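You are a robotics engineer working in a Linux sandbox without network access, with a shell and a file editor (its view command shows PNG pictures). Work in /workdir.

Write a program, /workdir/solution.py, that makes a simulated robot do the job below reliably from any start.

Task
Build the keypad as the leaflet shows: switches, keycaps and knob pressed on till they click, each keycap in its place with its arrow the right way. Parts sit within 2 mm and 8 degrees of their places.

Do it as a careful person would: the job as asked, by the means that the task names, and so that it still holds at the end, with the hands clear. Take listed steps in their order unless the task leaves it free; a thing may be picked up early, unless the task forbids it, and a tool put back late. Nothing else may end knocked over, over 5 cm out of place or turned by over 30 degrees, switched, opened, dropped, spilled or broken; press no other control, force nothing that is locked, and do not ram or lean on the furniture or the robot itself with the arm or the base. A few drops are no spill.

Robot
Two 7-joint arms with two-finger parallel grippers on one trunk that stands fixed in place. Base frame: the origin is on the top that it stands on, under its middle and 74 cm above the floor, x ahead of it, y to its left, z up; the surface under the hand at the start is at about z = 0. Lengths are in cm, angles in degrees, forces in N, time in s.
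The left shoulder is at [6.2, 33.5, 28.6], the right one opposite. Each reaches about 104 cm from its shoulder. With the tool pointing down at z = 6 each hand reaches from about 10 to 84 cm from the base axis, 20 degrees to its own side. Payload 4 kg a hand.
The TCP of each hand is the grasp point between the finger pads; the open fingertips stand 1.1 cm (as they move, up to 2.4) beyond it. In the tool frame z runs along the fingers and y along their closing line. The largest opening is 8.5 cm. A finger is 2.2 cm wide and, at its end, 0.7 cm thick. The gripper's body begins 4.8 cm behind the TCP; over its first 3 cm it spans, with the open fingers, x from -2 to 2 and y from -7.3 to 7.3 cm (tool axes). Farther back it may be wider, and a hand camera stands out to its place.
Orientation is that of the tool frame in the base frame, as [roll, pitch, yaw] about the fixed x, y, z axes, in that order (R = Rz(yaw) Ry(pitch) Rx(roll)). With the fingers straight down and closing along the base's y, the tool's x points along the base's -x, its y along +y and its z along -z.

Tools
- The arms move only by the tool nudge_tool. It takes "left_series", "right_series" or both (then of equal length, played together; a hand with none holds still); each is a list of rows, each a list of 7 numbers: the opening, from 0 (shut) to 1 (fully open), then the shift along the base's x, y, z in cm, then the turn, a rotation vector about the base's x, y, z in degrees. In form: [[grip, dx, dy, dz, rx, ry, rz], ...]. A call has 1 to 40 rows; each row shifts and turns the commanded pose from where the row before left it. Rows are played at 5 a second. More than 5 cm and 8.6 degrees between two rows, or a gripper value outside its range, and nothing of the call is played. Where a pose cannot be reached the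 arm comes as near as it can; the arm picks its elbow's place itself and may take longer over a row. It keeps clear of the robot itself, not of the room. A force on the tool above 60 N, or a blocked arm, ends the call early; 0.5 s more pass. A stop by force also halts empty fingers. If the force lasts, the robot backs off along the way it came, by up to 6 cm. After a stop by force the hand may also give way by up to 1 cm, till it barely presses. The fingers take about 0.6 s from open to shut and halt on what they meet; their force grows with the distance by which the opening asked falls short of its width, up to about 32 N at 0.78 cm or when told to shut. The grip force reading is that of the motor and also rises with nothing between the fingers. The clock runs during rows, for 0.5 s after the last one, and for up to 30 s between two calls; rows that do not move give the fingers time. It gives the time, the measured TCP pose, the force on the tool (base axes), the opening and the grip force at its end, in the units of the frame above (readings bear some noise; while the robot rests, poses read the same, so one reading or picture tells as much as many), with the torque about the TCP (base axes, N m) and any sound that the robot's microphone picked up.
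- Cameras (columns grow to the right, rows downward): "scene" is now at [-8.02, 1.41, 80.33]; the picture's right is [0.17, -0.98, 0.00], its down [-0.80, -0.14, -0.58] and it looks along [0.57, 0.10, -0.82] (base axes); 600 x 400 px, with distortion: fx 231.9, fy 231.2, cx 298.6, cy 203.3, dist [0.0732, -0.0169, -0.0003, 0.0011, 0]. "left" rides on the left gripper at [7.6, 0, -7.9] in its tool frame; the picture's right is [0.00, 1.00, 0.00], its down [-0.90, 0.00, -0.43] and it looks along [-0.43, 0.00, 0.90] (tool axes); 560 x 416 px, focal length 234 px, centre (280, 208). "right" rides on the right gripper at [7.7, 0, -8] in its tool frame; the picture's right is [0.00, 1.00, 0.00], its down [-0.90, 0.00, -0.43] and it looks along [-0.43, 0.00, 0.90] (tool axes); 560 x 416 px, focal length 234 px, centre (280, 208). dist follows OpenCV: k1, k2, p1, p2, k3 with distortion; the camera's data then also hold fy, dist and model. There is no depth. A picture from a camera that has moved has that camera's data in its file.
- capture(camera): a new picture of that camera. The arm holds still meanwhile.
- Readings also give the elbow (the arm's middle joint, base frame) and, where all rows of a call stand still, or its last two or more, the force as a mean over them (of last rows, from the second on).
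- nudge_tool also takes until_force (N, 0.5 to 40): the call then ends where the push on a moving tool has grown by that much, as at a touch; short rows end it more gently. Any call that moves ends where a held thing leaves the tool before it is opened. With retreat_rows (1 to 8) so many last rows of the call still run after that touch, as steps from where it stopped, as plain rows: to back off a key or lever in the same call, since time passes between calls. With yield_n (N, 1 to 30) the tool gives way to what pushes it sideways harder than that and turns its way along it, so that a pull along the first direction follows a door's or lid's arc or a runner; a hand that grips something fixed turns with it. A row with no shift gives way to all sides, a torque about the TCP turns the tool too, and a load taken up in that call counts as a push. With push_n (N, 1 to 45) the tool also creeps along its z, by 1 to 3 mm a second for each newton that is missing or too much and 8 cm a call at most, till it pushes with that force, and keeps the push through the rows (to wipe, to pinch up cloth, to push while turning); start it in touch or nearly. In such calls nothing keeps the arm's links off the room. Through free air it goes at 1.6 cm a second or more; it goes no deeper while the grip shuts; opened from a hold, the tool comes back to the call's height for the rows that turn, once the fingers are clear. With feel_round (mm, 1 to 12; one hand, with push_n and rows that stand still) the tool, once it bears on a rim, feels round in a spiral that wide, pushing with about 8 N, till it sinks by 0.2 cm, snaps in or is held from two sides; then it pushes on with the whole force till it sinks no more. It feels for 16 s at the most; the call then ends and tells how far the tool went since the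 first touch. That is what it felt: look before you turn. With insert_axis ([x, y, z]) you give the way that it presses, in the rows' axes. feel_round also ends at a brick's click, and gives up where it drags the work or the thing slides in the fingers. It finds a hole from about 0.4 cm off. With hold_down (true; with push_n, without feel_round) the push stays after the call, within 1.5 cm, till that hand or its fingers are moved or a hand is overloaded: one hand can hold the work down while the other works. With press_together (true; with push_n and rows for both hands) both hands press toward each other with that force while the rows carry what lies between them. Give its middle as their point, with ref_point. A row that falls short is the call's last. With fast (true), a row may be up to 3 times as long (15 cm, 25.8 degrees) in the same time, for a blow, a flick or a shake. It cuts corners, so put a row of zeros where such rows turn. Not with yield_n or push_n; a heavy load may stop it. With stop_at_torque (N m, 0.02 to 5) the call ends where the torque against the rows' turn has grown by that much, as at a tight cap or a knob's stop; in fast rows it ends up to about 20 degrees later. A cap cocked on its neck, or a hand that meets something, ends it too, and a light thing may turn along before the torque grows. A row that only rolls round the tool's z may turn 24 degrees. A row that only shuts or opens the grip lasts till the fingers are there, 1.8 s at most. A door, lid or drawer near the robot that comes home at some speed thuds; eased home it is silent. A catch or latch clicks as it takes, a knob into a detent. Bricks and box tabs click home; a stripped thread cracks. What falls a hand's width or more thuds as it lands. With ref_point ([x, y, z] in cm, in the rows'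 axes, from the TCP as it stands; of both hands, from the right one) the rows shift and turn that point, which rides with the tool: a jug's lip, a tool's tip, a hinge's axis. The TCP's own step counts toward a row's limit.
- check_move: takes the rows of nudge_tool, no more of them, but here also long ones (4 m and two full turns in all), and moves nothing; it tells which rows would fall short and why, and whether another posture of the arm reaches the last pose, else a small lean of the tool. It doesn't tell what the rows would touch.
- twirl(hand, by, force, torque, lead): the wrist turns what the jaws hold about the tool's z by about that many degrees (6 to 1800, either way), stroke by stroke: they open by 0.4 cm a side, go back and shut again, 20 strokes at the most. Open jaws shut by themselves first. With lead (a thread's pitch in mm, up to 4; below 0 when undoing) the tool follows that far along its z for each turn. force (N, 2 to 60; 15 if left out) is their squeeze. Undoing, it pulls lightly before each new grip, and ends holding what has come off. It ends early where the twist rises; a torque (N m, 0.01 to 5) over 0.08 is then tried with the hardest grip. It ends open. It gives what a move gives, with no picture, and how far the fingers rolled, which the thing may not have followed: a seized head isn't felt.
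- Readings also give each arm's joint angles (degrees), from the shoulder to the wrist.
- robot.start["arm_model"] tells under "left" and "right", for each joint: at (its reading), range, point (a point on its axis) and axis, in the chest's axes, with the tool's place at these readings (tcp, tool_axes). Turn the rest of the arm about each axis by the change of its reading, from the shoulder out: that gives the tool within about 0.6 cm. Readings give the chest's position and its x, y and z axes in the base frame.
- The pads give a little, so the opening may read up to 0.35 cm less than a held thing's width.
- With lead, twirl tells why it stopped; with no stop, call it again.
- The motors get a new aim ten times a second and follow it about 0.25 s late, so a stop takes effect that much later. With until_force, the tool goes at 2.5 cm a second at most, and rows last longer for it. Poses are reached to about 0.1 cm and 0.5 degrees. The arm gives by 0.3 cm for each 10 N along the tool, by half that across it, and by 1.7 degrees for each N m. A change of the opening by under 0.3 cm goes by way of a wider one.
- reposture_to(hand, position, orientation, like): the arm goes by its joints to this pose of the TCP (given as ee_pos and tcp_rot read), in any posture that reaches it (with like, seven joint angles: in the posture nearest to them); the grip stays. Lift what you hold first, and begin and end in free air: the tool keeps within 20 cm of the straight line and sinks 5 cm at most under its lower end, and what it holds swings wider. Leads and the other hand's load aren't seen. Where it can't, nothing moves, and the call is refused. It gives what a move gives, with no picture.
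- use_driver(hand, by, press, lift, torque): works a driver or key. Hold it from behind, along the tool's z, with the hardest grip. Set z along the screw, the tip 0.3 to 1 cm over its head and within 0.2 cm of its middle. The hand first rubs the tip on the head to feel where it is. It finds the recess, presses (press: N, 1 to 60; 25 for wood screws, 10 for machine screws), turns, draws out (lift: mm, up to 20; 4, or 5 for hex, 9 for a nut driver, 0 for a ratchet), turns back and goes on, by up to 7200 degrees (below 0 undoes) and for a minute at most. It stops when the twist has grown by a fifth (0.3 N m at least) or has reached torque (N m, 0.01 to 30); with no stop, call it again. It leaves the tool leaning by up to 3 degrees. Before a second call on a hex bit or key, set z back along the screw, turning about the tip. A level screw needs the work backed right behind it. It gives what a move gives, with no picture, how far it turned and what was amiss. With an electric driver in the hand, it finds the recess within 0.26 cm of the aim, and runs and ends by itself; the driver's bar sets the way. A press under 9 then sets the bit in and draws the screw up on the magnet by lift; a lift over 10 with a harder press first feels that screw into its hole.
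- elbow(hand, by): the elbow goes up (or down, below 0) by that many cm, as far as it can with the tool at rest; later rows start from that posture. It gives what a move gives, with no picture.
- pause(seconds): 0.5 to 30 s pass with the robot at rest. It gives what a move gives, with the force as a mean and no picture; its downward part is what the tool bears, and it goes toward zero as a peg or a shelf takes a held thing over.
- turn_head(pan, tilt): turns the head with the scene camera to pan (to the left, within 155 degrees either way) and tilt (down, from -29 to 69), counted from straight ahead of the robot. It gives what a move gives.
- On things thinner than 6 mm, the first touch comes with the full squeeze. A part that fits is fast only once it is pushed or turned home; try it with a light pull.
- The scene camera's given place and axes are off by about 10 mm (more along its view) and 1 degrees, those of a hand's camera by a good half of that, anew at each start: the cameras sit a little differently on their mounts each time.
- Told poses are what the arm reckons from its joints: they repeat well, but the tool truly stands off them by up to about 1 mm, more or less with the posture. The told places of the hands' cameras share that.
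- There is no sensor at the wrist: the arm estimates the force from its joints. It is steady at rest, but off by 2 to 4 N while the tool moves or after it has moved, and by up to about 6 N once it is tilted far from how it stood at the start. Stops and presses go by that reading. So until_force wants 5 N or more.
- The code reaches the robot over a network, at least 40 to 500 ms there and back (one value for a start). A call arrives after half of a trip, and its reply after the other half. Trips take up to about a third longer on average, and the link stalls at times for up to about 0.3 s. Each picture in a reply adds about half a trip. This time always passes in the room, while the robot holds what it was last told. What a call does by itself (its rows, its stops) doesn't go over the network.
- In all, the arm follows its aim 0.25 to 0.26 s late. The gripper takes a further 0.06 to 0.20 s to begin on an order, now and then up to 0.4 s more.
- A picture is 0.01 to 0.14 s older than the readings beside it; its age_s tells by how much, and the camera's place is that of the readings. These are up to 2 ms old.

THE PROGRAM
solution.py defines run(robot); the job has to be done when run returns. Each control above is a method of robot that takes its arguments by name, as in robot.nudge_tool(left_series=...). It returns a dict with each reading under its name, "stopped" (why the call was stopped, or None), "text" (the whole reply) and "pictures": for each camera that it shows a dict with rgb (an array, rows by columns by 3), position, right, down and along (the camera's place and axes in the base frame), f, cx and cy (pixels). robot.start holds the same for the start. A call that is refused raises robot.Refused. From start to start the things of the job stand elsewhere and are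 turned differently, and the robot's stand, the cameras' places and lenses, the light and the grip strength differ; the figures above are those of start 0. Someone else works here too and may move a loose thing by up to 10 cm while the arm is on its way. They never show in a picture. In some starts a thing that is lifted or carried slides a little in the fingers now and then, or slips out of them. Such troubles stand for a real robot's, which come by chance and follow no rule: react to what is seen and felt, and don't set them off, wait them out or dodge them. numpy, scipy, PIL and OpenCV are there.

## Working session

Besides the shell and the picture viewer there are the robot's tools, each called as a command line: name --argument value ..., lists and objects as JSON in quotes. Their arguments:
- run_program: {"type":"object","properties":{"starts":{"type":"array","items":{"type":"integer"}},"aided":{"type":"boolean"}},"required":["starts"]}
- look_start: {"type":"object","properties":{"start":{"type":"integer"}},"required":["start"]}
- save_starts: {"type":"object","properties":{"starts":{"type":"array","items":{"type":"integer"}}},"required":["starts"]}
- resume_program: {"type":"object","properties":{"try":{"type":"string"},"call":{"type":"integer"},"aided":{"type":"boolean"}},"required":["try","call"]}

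Start 0 reads:
t: 0.0
left_ee_pos: [45.66, 4.57, 24.91]
left_tcp_rot: [-180.0, -0.1, 179.9]
left_contact_force: [0.0, 0.0, 0.0]
left_wrist_torque: [0.0, 0.0, 0.0]
left_opening: 8.51
left_grasp_force: 0.0
left_joint angles: [23.8, 28.4, -18.7, 81.4, 9.2, 71.7, 136.9]
left_elbow: [24.41, 25.52, 65.69]
right_ee_pos: [54.03, -44.07, 25.78]
right_tcp_rot: [-179.9, -0.1, 179.9]
right_contact_force: [0.0, 0.0, 0.0]
right_wrist_torque: [0.0, 0.0, 0.0]
right_opening: 8.51
right_grasp_force: 0.0
right_joint angles: [18.0, 33.8, 53.5, 81.2, -27.0, 78.5, -143.9]
right_elbow: [28.88, -26.41, 63.29]
chest position: [0.0, -0.01, 28.58]
chest axes: [[1.0, -0.0002, 0.0], [0.0002, 1.0, 0.0], [0.0, 0.0, 1.0]]
head pan, tilt: [10.0, 54.8]
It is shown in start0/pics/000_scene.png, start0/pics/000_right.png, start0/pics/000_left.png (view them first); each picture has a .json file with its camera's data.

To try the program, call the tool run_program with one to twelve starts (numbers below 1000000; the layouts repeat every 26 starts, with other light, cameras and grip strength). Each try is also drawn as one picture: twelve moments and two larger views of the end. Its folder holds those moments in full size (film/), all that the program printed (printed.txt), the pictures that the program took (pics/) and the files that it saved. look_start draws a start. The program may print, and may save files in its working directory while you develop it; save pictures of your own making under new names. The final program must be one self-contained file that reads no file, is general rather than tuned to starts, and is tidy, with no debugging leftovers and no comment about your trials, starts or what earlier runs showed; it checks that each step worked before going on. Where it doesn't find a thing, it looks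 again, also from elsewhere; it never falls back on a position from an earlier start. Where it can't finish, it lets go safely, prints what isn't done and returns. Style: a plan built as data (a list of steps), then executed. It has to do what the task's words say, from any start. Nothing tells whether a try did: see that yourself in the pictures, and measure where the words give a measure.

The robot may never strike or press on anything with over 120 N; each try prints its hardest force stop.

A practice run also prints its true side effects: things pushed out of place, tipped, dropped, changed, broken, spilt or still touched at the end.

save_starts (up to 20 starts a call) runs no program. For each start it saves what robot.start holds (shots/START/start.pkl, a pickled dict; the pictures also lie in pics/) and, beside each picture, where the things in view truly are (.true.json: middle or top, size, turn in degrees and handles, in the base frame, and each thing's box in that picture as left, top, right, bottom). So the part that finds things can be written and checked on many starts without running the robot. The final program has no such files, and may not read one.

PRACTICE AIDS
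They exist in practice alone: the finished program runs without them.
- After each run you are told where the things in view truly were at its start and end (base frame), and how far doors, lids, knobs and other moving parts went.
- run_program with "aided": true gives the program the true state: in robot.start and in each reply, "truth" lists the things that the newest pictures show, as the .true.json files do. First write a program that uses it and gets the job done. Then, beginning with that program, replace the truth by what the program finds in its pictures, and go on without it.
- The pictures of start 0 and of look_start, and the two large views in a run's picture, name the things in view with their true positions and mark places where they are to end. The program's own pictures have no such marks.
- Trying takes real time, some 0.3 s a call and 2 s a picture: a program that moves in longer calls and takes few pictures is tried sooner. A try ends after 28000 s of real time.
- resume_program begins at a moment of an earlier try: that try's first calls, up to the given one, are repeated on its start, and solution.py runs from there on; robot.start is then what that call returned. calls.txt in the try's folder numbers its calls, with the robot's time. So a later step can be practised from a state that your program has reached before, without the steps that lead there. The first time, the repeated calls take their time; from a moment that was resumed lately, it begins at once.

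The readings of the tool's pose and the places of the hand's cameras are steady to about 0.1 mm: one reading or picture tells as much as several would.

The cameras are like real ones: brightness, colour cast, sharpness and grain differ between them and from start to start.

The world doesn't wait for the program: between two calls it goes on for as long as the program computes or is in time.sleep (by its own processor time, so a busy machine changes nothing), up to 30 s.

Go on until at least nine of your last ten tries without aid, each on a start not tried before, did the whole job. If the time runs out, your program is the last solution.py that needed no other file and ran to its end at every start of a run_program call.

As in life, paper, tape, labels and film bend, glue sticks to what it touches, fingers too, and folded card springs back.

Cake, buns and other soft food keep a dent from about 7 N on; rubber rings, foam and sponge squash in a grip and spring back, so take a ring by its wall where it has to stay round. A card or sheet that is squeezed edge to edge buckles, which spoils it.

```bash
cd /workdir; ls -laR . | head -50; cat start0/pics/*.json; nproc; python3 -c "import cv2, scipy, numpy; print(cv2.__version__, scipy.__version__, numpy.__version__)"
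```

```text
.:
total 16
drwxr-xr-x  4 agent agent 4096 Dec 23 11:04 .
drwxr-xr-x 22 root  root  4096 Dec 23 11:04 ..
drwxr-xr-x  2 agent agent 4096 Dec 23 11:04 pics
drwxr-xr-x  3 agent agent 4096 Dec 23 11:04 start0

./pics:
total 8
drwxr-xr-x 2 agent agent 4096 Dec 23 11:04 .
drwxr-xr-x 4 agent agent 4096 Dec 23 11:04 ..

./start0:
total 12
drwxr-xr-x 3 agent agent 4096 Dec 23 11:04 .
drwxr-xr-x 4 agent agent 4096 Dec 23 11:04 ..
drwxr-xr-x 2 agent agent 4096 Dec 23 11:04 pics

./start0/pics:
total 1000
drwxr-xr-x 2 agent agent   4096 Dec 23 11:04 .
drwxr-xr-x 3 agent agent   4096 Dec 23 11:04 ..
-rw-r--r-- 1 agent agent    190 Jan  1  1970 000_left.json
-rw-r--r-- 1 agent agent 375414 Jan  1  1970 000_left.png
-rw-r--r-- 1 agent agent    191 Jan  1  1970 000_right.json
-rw-r--r-- 1 agent agent 319047 Jan  1  1970 000_right.png
-rw-r--r-- 1 agent agent    273 Jan  1  1970 000_scene.json
-rw-r--r-- 1 agent agent 306979 Jan  1  1970 000_scene.png
{"position": [38.06, 4.51, 32.83], "right": [0.0018, 1.0, 0.001], "down": [0.9036, -0.0021, 0.4284], "along": [0.4284, 0.0002, -0.9036], "f": 233.6, "cx": 280.0, "cy": 208.0, "age_s": 0.054}{"position": [46.35, -44.06, 33.83], "right": [0.0007, 1.0, 0.0003], "down": [0.9039, -0.0009, 0.4278], "along": [0.4278, -0.0, -0.9039], "f": 233.6, "cx": 280.0, "cy": 208.0, "age_s": 0.037}{"position": [-8.02, 1.41, 80.33], "right": [0.1739, -0.9848, 0.0], "down": [-0.8047, -0.1421, -0.5764], "along": [0.5676, 0.1003, -0.8172], "f": 231.9, "cx": 298.6, "cy": 203.3, "fy": 231.2, "dist": [0.0732, -0.0169, -0.0003, 0.0011, 0], "model": "radial", "age_s": 0.035}2
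4.12.0 1.16.1 2.3.5
```

View /workdir/start0/pics/000_scene.png

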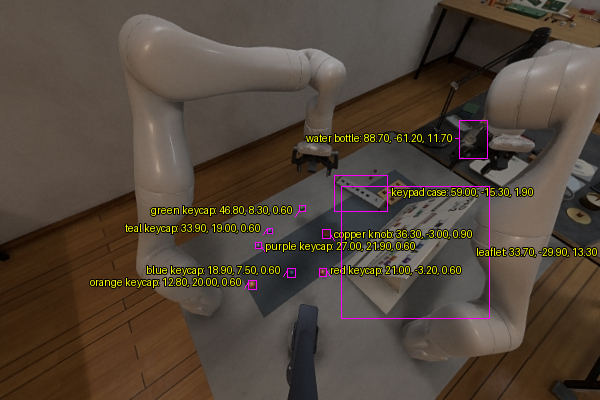

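View /workdir/start0/pics/000_right.png

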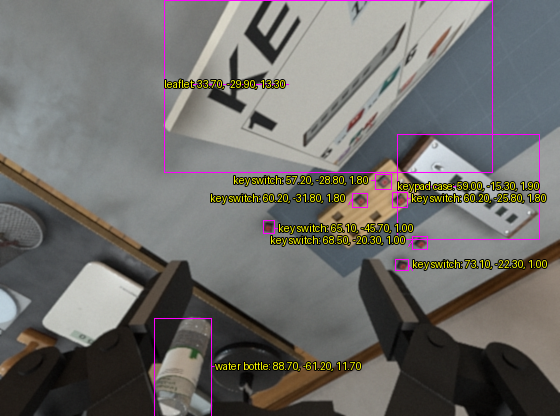

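View /workdir/start0/pics/000_left.png

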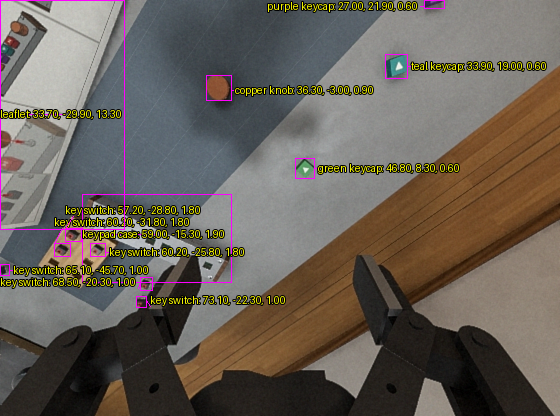

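save_starts --starts '[0,1,2,3,4,5,6,7,8,9,10,11,12,13,14,15,16,17,18,19]'

```text
shots/0: start.pkl, pics/000_scene.true.json, pics/000_right.true.json, pics/000_left.true.json
shots/1: start.pkl, pics/000_scene.true.json, pics/000_right.true.json, pics/000_left.true.json
shots/2: start.pkl, pics/000_scene.true.json, pics/000_right.true.json, pics/000_left.true.json
shots/3: start.pkl, pics/000_scene.true.json, pics/000_right.true.json, pics/000_left.true.json
shots/4: start.pkl, pics/000_scene.true.json, pics/000_right.true.json, pics/000_left.true.json
shots/5: start.pkl, pics/000_scene.true.json, pics/000_right.true.json, pics/000_left.true.json
shots/6: start.pkl, pics/000_scene.true.json, pics/000_right.true.json, pics/000_left.true.json
shots/7: start.pkl, pics/000_scene.true.json, pics/000_right.true.json, pics/000_left.true.json
shots/8: start.pkl, pics/000_scene.true.json, pics/000_right.true.json, pics/000_left.true.json
shots/9: start.pkl, pics/000_scene.true.json, pics/000_right.true.json, pics/000_left.true.json
shots/10: start.pkl, pics/000_scene.true.json, pics/000_right.true.json, pics/000_left.true.json
shots/11: start.pkl, pics/000_scene.true.json, pics/000_right.true.json, pics/000_left.true.json
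shots/12: start.pkl, pics/000_scene.true.json, pics/000_right.true.json, pics/000_left.true.json
shots/13: start.pkl, pics/000_scene.true.json, pics/000_right.true.json, pics/000_left.true.json
shots/14: start.pkl, pics/000_scene.true.json, pics/000_right.true.json, pics/000_left.true.json
shots/15: start.pkl, pics/000_scene.true.json, pics/000_right.true.json, pics/000_left.true.json
shots/16: start.pkl, pics/000_scene.true.json, pics/000_right.true.json, pics/000_left.true.json
shots/17: start.pkl, pics/000_scene.true.json, pics/000_right.true.json, pics/000_left.true.json
shots/18: start.pkl, pics/000_scene.true.json, pics/000_right.true.json, pics/000_left.true.json
shots/19: start.pkl, pics/000_scene.true.json, pics/000_right.true.json, pics/000_left.true.json
```

look_start --start 1

```text
t: 0.0
left_ee_pos: [51.5, 35.84, 24.59]
left_tcp_rot: [-180.0, 0.1, 180.0]
left_contact_force: [0.0, 0.0, 0.0]
left_wrist_torque: [0.0, 0.0, 0.0]
left_opening: 8.52
left_grasp_force: 0.0
left_joint angles: [37.8, 35.1, 69.1, 90.8, -33.5, 77.4, -144.7]
left_elbow: [26.09, 18.59, 62.7]
right_ee_pos: [37.49, -2.48, 31.86]
right_tcp_rot: [-180.0, 0.0, 180.0]
right_contact_force: [0.0, 0.0, 0.0]
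right_wrist_torque: [0.0, 0.0, 0.0]
right_opening: 8.52
right_grasp_force: 0.0
right_joint angles: [41.3, 18.1, -3.7, 82.6, 1.2, 79.3, 135.0]
right_elbow: [16.1, -24.8, 68.59]
chest position: [0.01, -0.0, 28.58]
chest axes: [[1.0, -0.0004, 0.0], [0.0004, 1.0, 0.0], [0.0, 0.0, 1.0]]
head pan, tilt: [21.0, 62.8]
pictures: runs/002_start1/pics/000_scene.png, runs/002_start1/pics/000_right.png, runs/002_start1/pics/000_left.png
```

save_starts --starts '[20,21,22,23,24,25]'

```text
shots/20: start.pkl, pics/000_scene.true.json, pics/000_right.true.json, pics/000_left.true.json
shots/21: start.pkl, pics/000_scene.true.json, pics/000_right.true.json, pics/000_left.true.json
shots/22: start.pkl, pics/000_scene.true.json, pics/000_right.true.json, pics/000_left.true.json
shots/23: start.pkl, pics/000_scene.true.json, pics/000_right.true.json, pics/000_left.true.json
shots/24: start.pkl, pics/000_scene.true.json, pics/000_right.true.json, pics/000_left.true.json
shots/25: start.pkl, pics/000_scene.true.json, pics/000_right.true.json, pics/000_left.true.json
```

```bash
cd /workdir; ls shots/0 shots/0/pics; for f in shots/0/pics/*.true.json; do echo $f; cat $f; echo; done; python3 -c "
import pickle
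d=pickle.load(open('shots/0/start.pkl','rb'))
for k,v in d.items():
    if k=='pictures':
        for c,p in v.items(): print(c,{a:(b if a!='rgb' else b.shape) for a,b in p.items()})
    else: print(k,repr(v))
"
```

```text
shots/0:
pics
start.pkl

shots/0/pics:
000_left.json
000_left.png
000_left.true.json
000_right.json
000_right.png
000_right.true.json
000_scene.json
000_scene.png
000_scene.true.json
shots/0/pics/000_left.true.json
{"time_s": 0.0, "things": [{"name": "keypad case", "centre": [59.0, -15.3, 1.9], "size": [23.0, 5.4, 3.7], "yaw": -121.0, "tilt": 0, "foot_top_z": [0.0, 3.7], "box": [82, 194, 231, 282]}, {"name": "key switch", "centre": [73.1, -22.3, 1.0], "size": [1.6, 1.6, 2.0], "yaw": -100.0, "tilt": 0, "foot_top_z": [0.0, 2.0], "box": [136, 296, 146, 307]}, {"name": "blue keycap", "centre": [18.9, 7.5, 0.6], "size": [2.0, 2.0, 1.2], "yaw": -123.0, "tilt": 0, "foot_top_z": [0.0, 1.2]}, {"name": "key switch", "centre": [68.5, -20.3, 1.0], "size": [1.6, 1.6, 2.0], "yaw": 149.0, "tilt": 0, "foot_top_z": [0.0, 2.0], "box": [140, 277, 152, 290]}, {"name": "green keycap", "centre": [46.8, 8.3, 0.6], "size": [2.0, 2.0, 1.2], "yaw": -130.0, "tilt": 0, "foot_top_z": [0.0, 1.2], "box": [295, 158, 314, 178]}, {"name": "key switch", "centre": [60.2, -25.8, 1.8], "size": [1.6, 1.6, 2.0], "yaw": 135.0, "tilt": 0, "foot_top_z": [0.8, 2.8], "box": [90, 243, 105, 256]}, {"name": "orange keycap", "centre": [12.8, 20.0, 0.6], "size": [2.0, 2.0, 1.2], "yaw": 40.0, "tilt": 0, "foot_top_z": [0.0, 1.2]}, {"name": "key switch", "centre": [65.1, -45.7, 1.0], "size": [1.6, 1.6, 2.0], "yaw": -104.0, "tilt": 0, "foot_top_z": [0.0, 2.0], "box": [0, 264, 9, 275]}, {"name": "purple keycap", "centre": [27.0, 21.9, 0.6], "size": [2.0, 2.0, 1.2], "yaw": 15.0, "tilt": 0, "foot_top_z": [0.0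, 1.2], "box": [424, 0, 444, 8]}, {"name": "key switch", "centre": [60.2, -31.8, 1.8], "size": [1.6, 1.6, 2.0], "yaw": 135.0, "tilt": 0, "foot_top_z": [0.8, 2.8], "box": [54, 243, 70, 256]}, {"name": "teal keycap", "centre": [33.9, 19.0, 0.6], "size": [2.0, 2.0, 1.2], "yaw": -72.0, "tilt": 0, "foot_top_z": [0.0, 1.2], "box": [385, 54, 407, 78]}, {"name": "key switch", "centre": [57.2, -28.8, 1.8], "size": [1.6, 1.6, 2.0], "yaw": 135.0, "tilt": 0, "foot_top_z": [0.8, 2.8], "box": [65, 228, 81, 241]}, {"name": "red keycap", "centre": [21.0, -3.2, 0.6], "size": [2.0, 2.0, 1.2], "yaw": -23.0, "tilt": 0, "foot_top_z": [0.0, 1.2]}, {"name": "copper knob", "centre": [36.3, -3.0, 0.9], "size": [2.8, 2.8, 1.8], "yaw": -74.0, "tilt": 0, "foot_top_z": [0.0, 1.8], "box": [206, 75, 231, 100]}, {"name": "leaflet", "centre": [33.7, -29.9, 13.3], "size": [42.0, 19.3, 26.5], "yaw": 142.0, "tilt": 0, "foot_top_z": [0.0, 26.5], "box": [0, 0, 124, 229]}, {"name": "water bottle", "centre": [88.7, -61.2, 11.7], "size": [6.4, 6.4, 21.3], "yaw": 45.0, "tilt": 0, "foot_top_z": [1.0, 22.3]}]}
shots/0/pics/000_right.true.json
{"time_s": 0.0, "things": [{"name": "keypad case", "centre": [59.0, -15.3, 1.9], "size": [23.0, 5.4, 3.7], "yaw": -121.0, "tilt": 0, "foot_top_z": [0.0, 3.7], "box": [397, 134, 539, 239]}, {"name": "key switch", "centre": [73.1, -22.3, 1.0], "size": [1.6, 1.6, 2.0], "yaw": -100.0, "tilt": 0, "foot_top_z": [0.0, 2.0], "box": [395, 259, 408, 270]}, {"name": "blue keycap", "centre": [18.9, 7.5, 0.6], "size": [2.0, 2.0, 1.2], "yaw": -123.0, "tilt": 0, "foot_top_z": [0.0, 1.2]}, {"name": "key switch", "centre": [68.5, -20.3, 1.0], "size": [1.6, 1.6, 2.0], "yaw": 149.0, "tilt": 0, "foot_top_z": [0.0, 2.0], "box": [412, 236, 427, 249]}, {"name": "green keycap", "centre": [46.8, 8.3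, 0.6], "size": [2.0, 2.0, 1.2], "yaw": -130.0, "tilt": 0, "foot_top_z": [0.0, 1.2]}, {"name": "key switch", "centre": [60.2, -25.8, 1.8], "size": [1.6, 1.6, 2.0], "yaw": 135.0, "tilt": 0, "foot_top_z": [0.8, 2.8], "box": [392, 192, 407, 207]}, {"name": "orange keycap", "centre": [12.8, 20.0, 0.6], "size": [2.0, 2.0, 1.2], "yaw": 40.0, "tilt": 0, "foot_top_z": [0.0, 1.2]}, {"name": "key switch", "centre": [65.1, -45.7, 1.0], "size": [1.6, 1.6, 2.0], "yaw": -104.0, "tilt": 0, "foot_top_z": [0.0, 2.0], "box": [263, 220, 274, 233]}, {"name": "purple keycap", "centre": [27.0, 21.9, 0.6], "size": [2.0, 2.0, 1.2], "yaw": 15.0, "tilt": 0, "foot_top_z": [0.0, 1.2]}, {"name": "key switch", "centre": [60.2, -31.8, 1.8], "size": [1.6, 1.6, 2.0], "yaw": 135.0, "tilt": 0, "foot_top_z": [0.8, 2.8], "box": [352, 193, 367, 207]}, {"name": "teal keycap", "centre": [33.9, 19.0, 0.6], "size": [2.0, 2.0, 1.2], "yaw": -72.0, "tilt": 0, "foot_top_z": [0.0, 1.2]}, {"name": "key switch", "centre": [57.2, -28.8, 1.8], "size": [1.6, 1.6, 2.0], "yaw": 135.0, "tilt": 0, "foot_top_z": [0.8, 2.8], "box": [375, 174, 391, 189]}, {"name": "red keycap", "centre": [21.0, -3.2, 0.6], "size": [2.0, 2.0, 1.2], "yaw": -23.0, "tilt": 0, "foot_top_z": [0.0, 1.2]}, {"name": "copper knob", "centre": [36.3, -3.0, 0.9], "size": [2.8, 2.8, 1.8], "yaw": -74.0, "tilt": 0, "foot_top_z": [0.0, 1.8]}, {"name": "leaflet", "centre": [33.7, -29.9, 13.3], "size": [42.0, 19.3, 26.5], "yaw": 142.0, "tilt": 0, "foot_top_z": [0.0, 26.5], "box": [164, 0, 492, 172]}, {"name": "water bottle", "centre": [88.7, -61.2, 11.7], "size": [6.4, 6.4, 21.3], "yaw": 45.0, "tilt": 0, "foot_top_z": [1.0, 22.3], "box": [154, 318, 211, 416]}]}
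shots/0/pics/000_scene.true.json
{"time_s": 0.0, "things": [{"name": "keypad case", "centre": [59.0, -15.3, 1.9], "size": [23.0, 5.4, 3.7], "yaw": -121.0, "tilt": 0, "foot_top_z": [0.0, 3.7], "box": [334, 175, 387, 211]}, {"name": "key switch", "centre": [73.1, -22.3, 1.0], "size": [1.6, 1.6, 2.0], "yaw": -100.0, "tilt": 0, "foot_top_z": [0.0, 2.0]}, {"name": "blue keycap", "centre": [18.9, 7.5, 0.6], "size": [2.0, 2.0, 1.2], "yaw": -123.0, "tilt": 0, "foot_top_z": [0.0, 1.2], "box": [287, 268, 295, 277]}, {"name": "key switch", "centre": [68.5, -20.3, 1.0], "size": [1.6, 1.6, 2.0], "yaw": 149.0, "tilt": 0, "foot_top_z": [0.0, 2.0]}, {"name": "green keycap", "centre": [46.8, 8.3, 0.6], "size": [2.0, 2.0, 1.2], "yaw": -130.0, "tilt": 0, "foot_top_z": [0.0, 1.2], "box": [299, 205, 305, 211]}, {"name": "key switch", "centre": [60.2, -25.8, 1.8], "size": [1.6, 1.6, 2.0], "yaw": 135.0, "tilt": 0, "foot_top_z": [0.8, 2.8]}, {"name": "orange keycap", "centre": [12.8, 20.0, 0.6], "size": [2.0, 2.0, 1.2], "yaw": 40.0, "tilt": 0, "foot_top_z": [0.0, 1.2], "box": [248, 280, 256, 289]}, {"name": "key switch", "centre": [65.1, -45.7, 1.0], "size": [1.6, 1.6, 2.0], "yaw": -104.0, "tilt": 0, "foot_top_z": [0.0, 2.0]}, {"name": "purple keycap", "centre": [27.0, 21.9, 0.6], "size": [2.0, 2.0, 1.2], "yaw": 15.0, "tilt": 0, "foot_top_z": [0.0, 1.2], "box": [255, 242, 261, 248]}, {"name": "key switch", "centre": [60.2, -31.8, 1.8], "size": [1.6, 1.6, 2.0], "yaw": 135.0, "tilt": 0, "foot_top_z": [0.8, 2.8]}, {"name": "teal keycap", "centre": [33.9, 19.0, 0.6], "size": [2.0, 2.0, 1.2], "yaw": -72.0, "tilt": 0, "foot_top_z": [0.0, 1.2], "box": [267, 228, 272, 233]}, {"name": "key switch", "centre": [57.2, -28.8, 1.8], "size": [1.6, 1.6, 2.0], "yaw": 135.0, "tilt": 0, "foot_top_z": [0.8, 2.8]},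 {"name": "red keycap", "centre": [21.0, -3.2, 0.6], "size": [2.0, 2.0, 1.2], "yaw": -23.0, "tilt": 0, "foot_top_z": [0.0, 1.2], "box": [319, 268, 326, 276]}, {"name": "copper knob", "centre": [36.3, -3.0, 0.9], "size": [2.8, 2.8, 1.8], "yaw": -74.0, "tilt": 0, "foot_top_z": [0.0, 1.8], "box": [322, 229, 330, 238]}, {"name": "leaflet", "centre": [33.7, -29.9, 13.3], "size": [42.0, 19.3, 26.5], "yaw": 142.0, "tilt": 0, "foot_top_z": [0.0, 26.5], "box": [341, 186, 489, 318]}, {"name": "water bottle", "centre": [88.7, -61.2, 11.7], "size": [6.4, 6.4, 21.3], "yaw": 45.0, "tilt": 0, "foot_top_z": [1.0, 22.3], "box": [459, 120, 487, 158]}]}
stopped None
text 't: 0.0\nleft_ee_pos: [45.66, 4.57, 24.91]\nleft_tcp_rot: [-180.0, -0.1, 179.9]\nleft_contact_force: [0.0, 0.0, 0.0]\nleft_wrist_torque: [0.0, 0.0, 0.0]\nleft_opening: 8.51\nleft_grasp_force: 0.0\nleft_joint angles: [23.8, 28.4, -18.7, 81.4, 9.2, 71.7, 136.9]\nleft_elbow: [24.41, 25.52, 65.69]\nright_ee_pos: [54.03, -44.07, 25.78]\nright_tcp_rot: [-179.9, -0.1, 179.9]\nright_contact_force: [0.0, 0.0, 0.0]\nright_wrist_torque: [0.0, 0.0, 0.0]\nright_opening: 8.51\nright_grasp_force: 0.0\nright_joint angles: [18.0, 33.8, 53.5, 81.2, -27.0, 78.5, -143.9]\nright_elbow: [28.88, -26.41, 63.29]\nchest position: [0.0, -0.01, 28.58]\nchest axes: [[1.0, -0.0002, 0.0], [0.0002, 1.0, 0.0], [0.0, 0.0, 1.0]]\nhead pan, tilt: [10.0, 54.8]'
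t 0.0
left_ee_pos [45.66, 4.57, 24.91]
left_tcp_rot [-180.0, -0.1, 179.9]
left_contact_force [0.0, 0.0, 0.0]
left_wrist_torque [0.0, 0.0, 0.0]
left_opening 8.51
left_grasp_force 0.0
left_joint angles [23.8, 28.4, -18.7, 81.4, 9.2, 71.7, 136.9]
left_elbow [24.41, 25.52, 65.69]
right_ee_pos [54.03, -44.07, 25.78]
right_tcp_rot [-179.9, -0.1, 179.9]
right_contact_force [0.0, 0.0, 0.0]
right_wrist_torque [0.0, 0.0, 0.0]
right_opening 8.51
right_grasp_force 0.0
right_joint angles [18.0, 33.8, 53.5, 81.2, -27.0, 78.5, -143.9]
right_elbow [28.88, -26.41, 63.29]
chest position [0.0, -0.01, 28.58]
chest axes [[1.0, -0.0002, 0.0], [0.0002, 1.0, 0.0], [0.0, 0.0, 1.0]]
head pan, tilt [10.0, 54.8]
scene {'position': array([-8.02,  1.41, 80.33]), 'right': array([ 0.1739, -0.9848,  0.    ]), 'down': array([-0.8047, -0.1421, -0.5764]), 'along': array([ 0.5676,  0.1003, -0.8172]), 'f': 231.9, 'cx': 298.6, 'cy': 203.3, 'fy': 231.2, 'dist': array([ 0.0732, -0.0169, -0.0003,  0.0011,  0.    ]), 'model': 'radial', 'age_s': 0.035, 'rgb': (400, 600, 3)}
right {'position': array([ 46.35, -44.06,  33.83]), 'right': array([7.e-04, 1.e+00, 3.e-04]), 'down': array([ 9.039e-01, -9.000e-04,  4.278e-01]), 'along': array([ 0.4278, -0.    , -0.9039]), 'f': 233.6, 'cx': 280.0, 'cy': 208.0, 'age_s': 0.037, 'rgb': (416, 560, 3)}
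left {'position': array([38.06,  4.51, 32.83]), 'right': array([0.0018, 1.    , 0.001 ]), 'down': array([ 0.9036, -0.0021,  0.4284]), 'along': array([ 4.284e-01,  2.000e-04, -9.036e-01]), 'f': 233.6, 'cx': 280.0, 'cy': 208.0, 'age_s': 0.054, 'rgb': (416, 560, 3)}
arm_model {'left': {'at': [23.75, 28.44, -18.66, 81.45, 9.17, 71.66, 136.92], 'range': [[-175.0, 175.0], [-126.0, 126.0], [-175.0, 175.0], [2.0, 145.0], [-175.0, 175.0], [-117.0, 117.0], [-175.0, 175.0]], 'point': [[6.0, 33.0, -12.83], [6.22, 33.49, 0.0], [15.64, 30.04, 18.5], [24.4, 25.53, 37.1], [38.41, 11.5, 30.63], [45.72, 4.6, 27.28], [45.69, 4.58, 10.54]], 'axis': [[0.0, 0.0, -1.0], [0.4028, 0.9153, 0.0], [0.4358, -0.1918, 0.8794], [0.6391, 0.7539, -0.1524], [0.6915, -0.6499, -0.3153], [0.6846, 0.7289, -0.0011], [-0.0012, -0.0003, -1.0]], 'slides': [False, False, False, False, False, False, False], 'tcp': [45.67, 4.58, -3.67], 'tool_axes': [[-1.0, 0.0023, 0.0012], [0.0023, 1.0, -0.0003], [-0.0012, -0.0003, -1.0]]}, 'right': {'at': [18.02, 33.75, 53.48, 81.18, -27.0, 78.54, -143.95], 'range': [[-175.0, 175.0], [-126.0, 126.0], [-175.0, 175.0], [2.0, 145.0], [-175.0, 175.0], [-117.0, 117.0], [-175.0, 175.0]], 'point': [[6.0, -33.0, -12.83], [6.17, -33.51, 0.0], [17.48, -30.5, 17.5], [28.88, -26.39, 34.7], [45.67, -37.94, 30.26], [54.07, -44.04, 28.15], [54.05, -44.05, 11.4]], 'axis': [[0.0, 0.0, 1.0], [-0.3093, 0.951, 0.0], [-0.5284, -0.1719, -0.8314], [0.4513, 0.7726, -0.4465], [-0.7916, 0.5776, 0.1994], [0.5891, 0.8081, -0.0019], [0.0017, 0.0011, 1.0]], 'slides': [False, False, False, False, False, False, False], 'tcp': [54.02, -44.06, -2.8], 'tool_axes': [[-1.0, 0.0007, 0.0017], [0.0007, 1.0, -0.0011], [-0.0017, -0.0011, -1.0]]}}
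```

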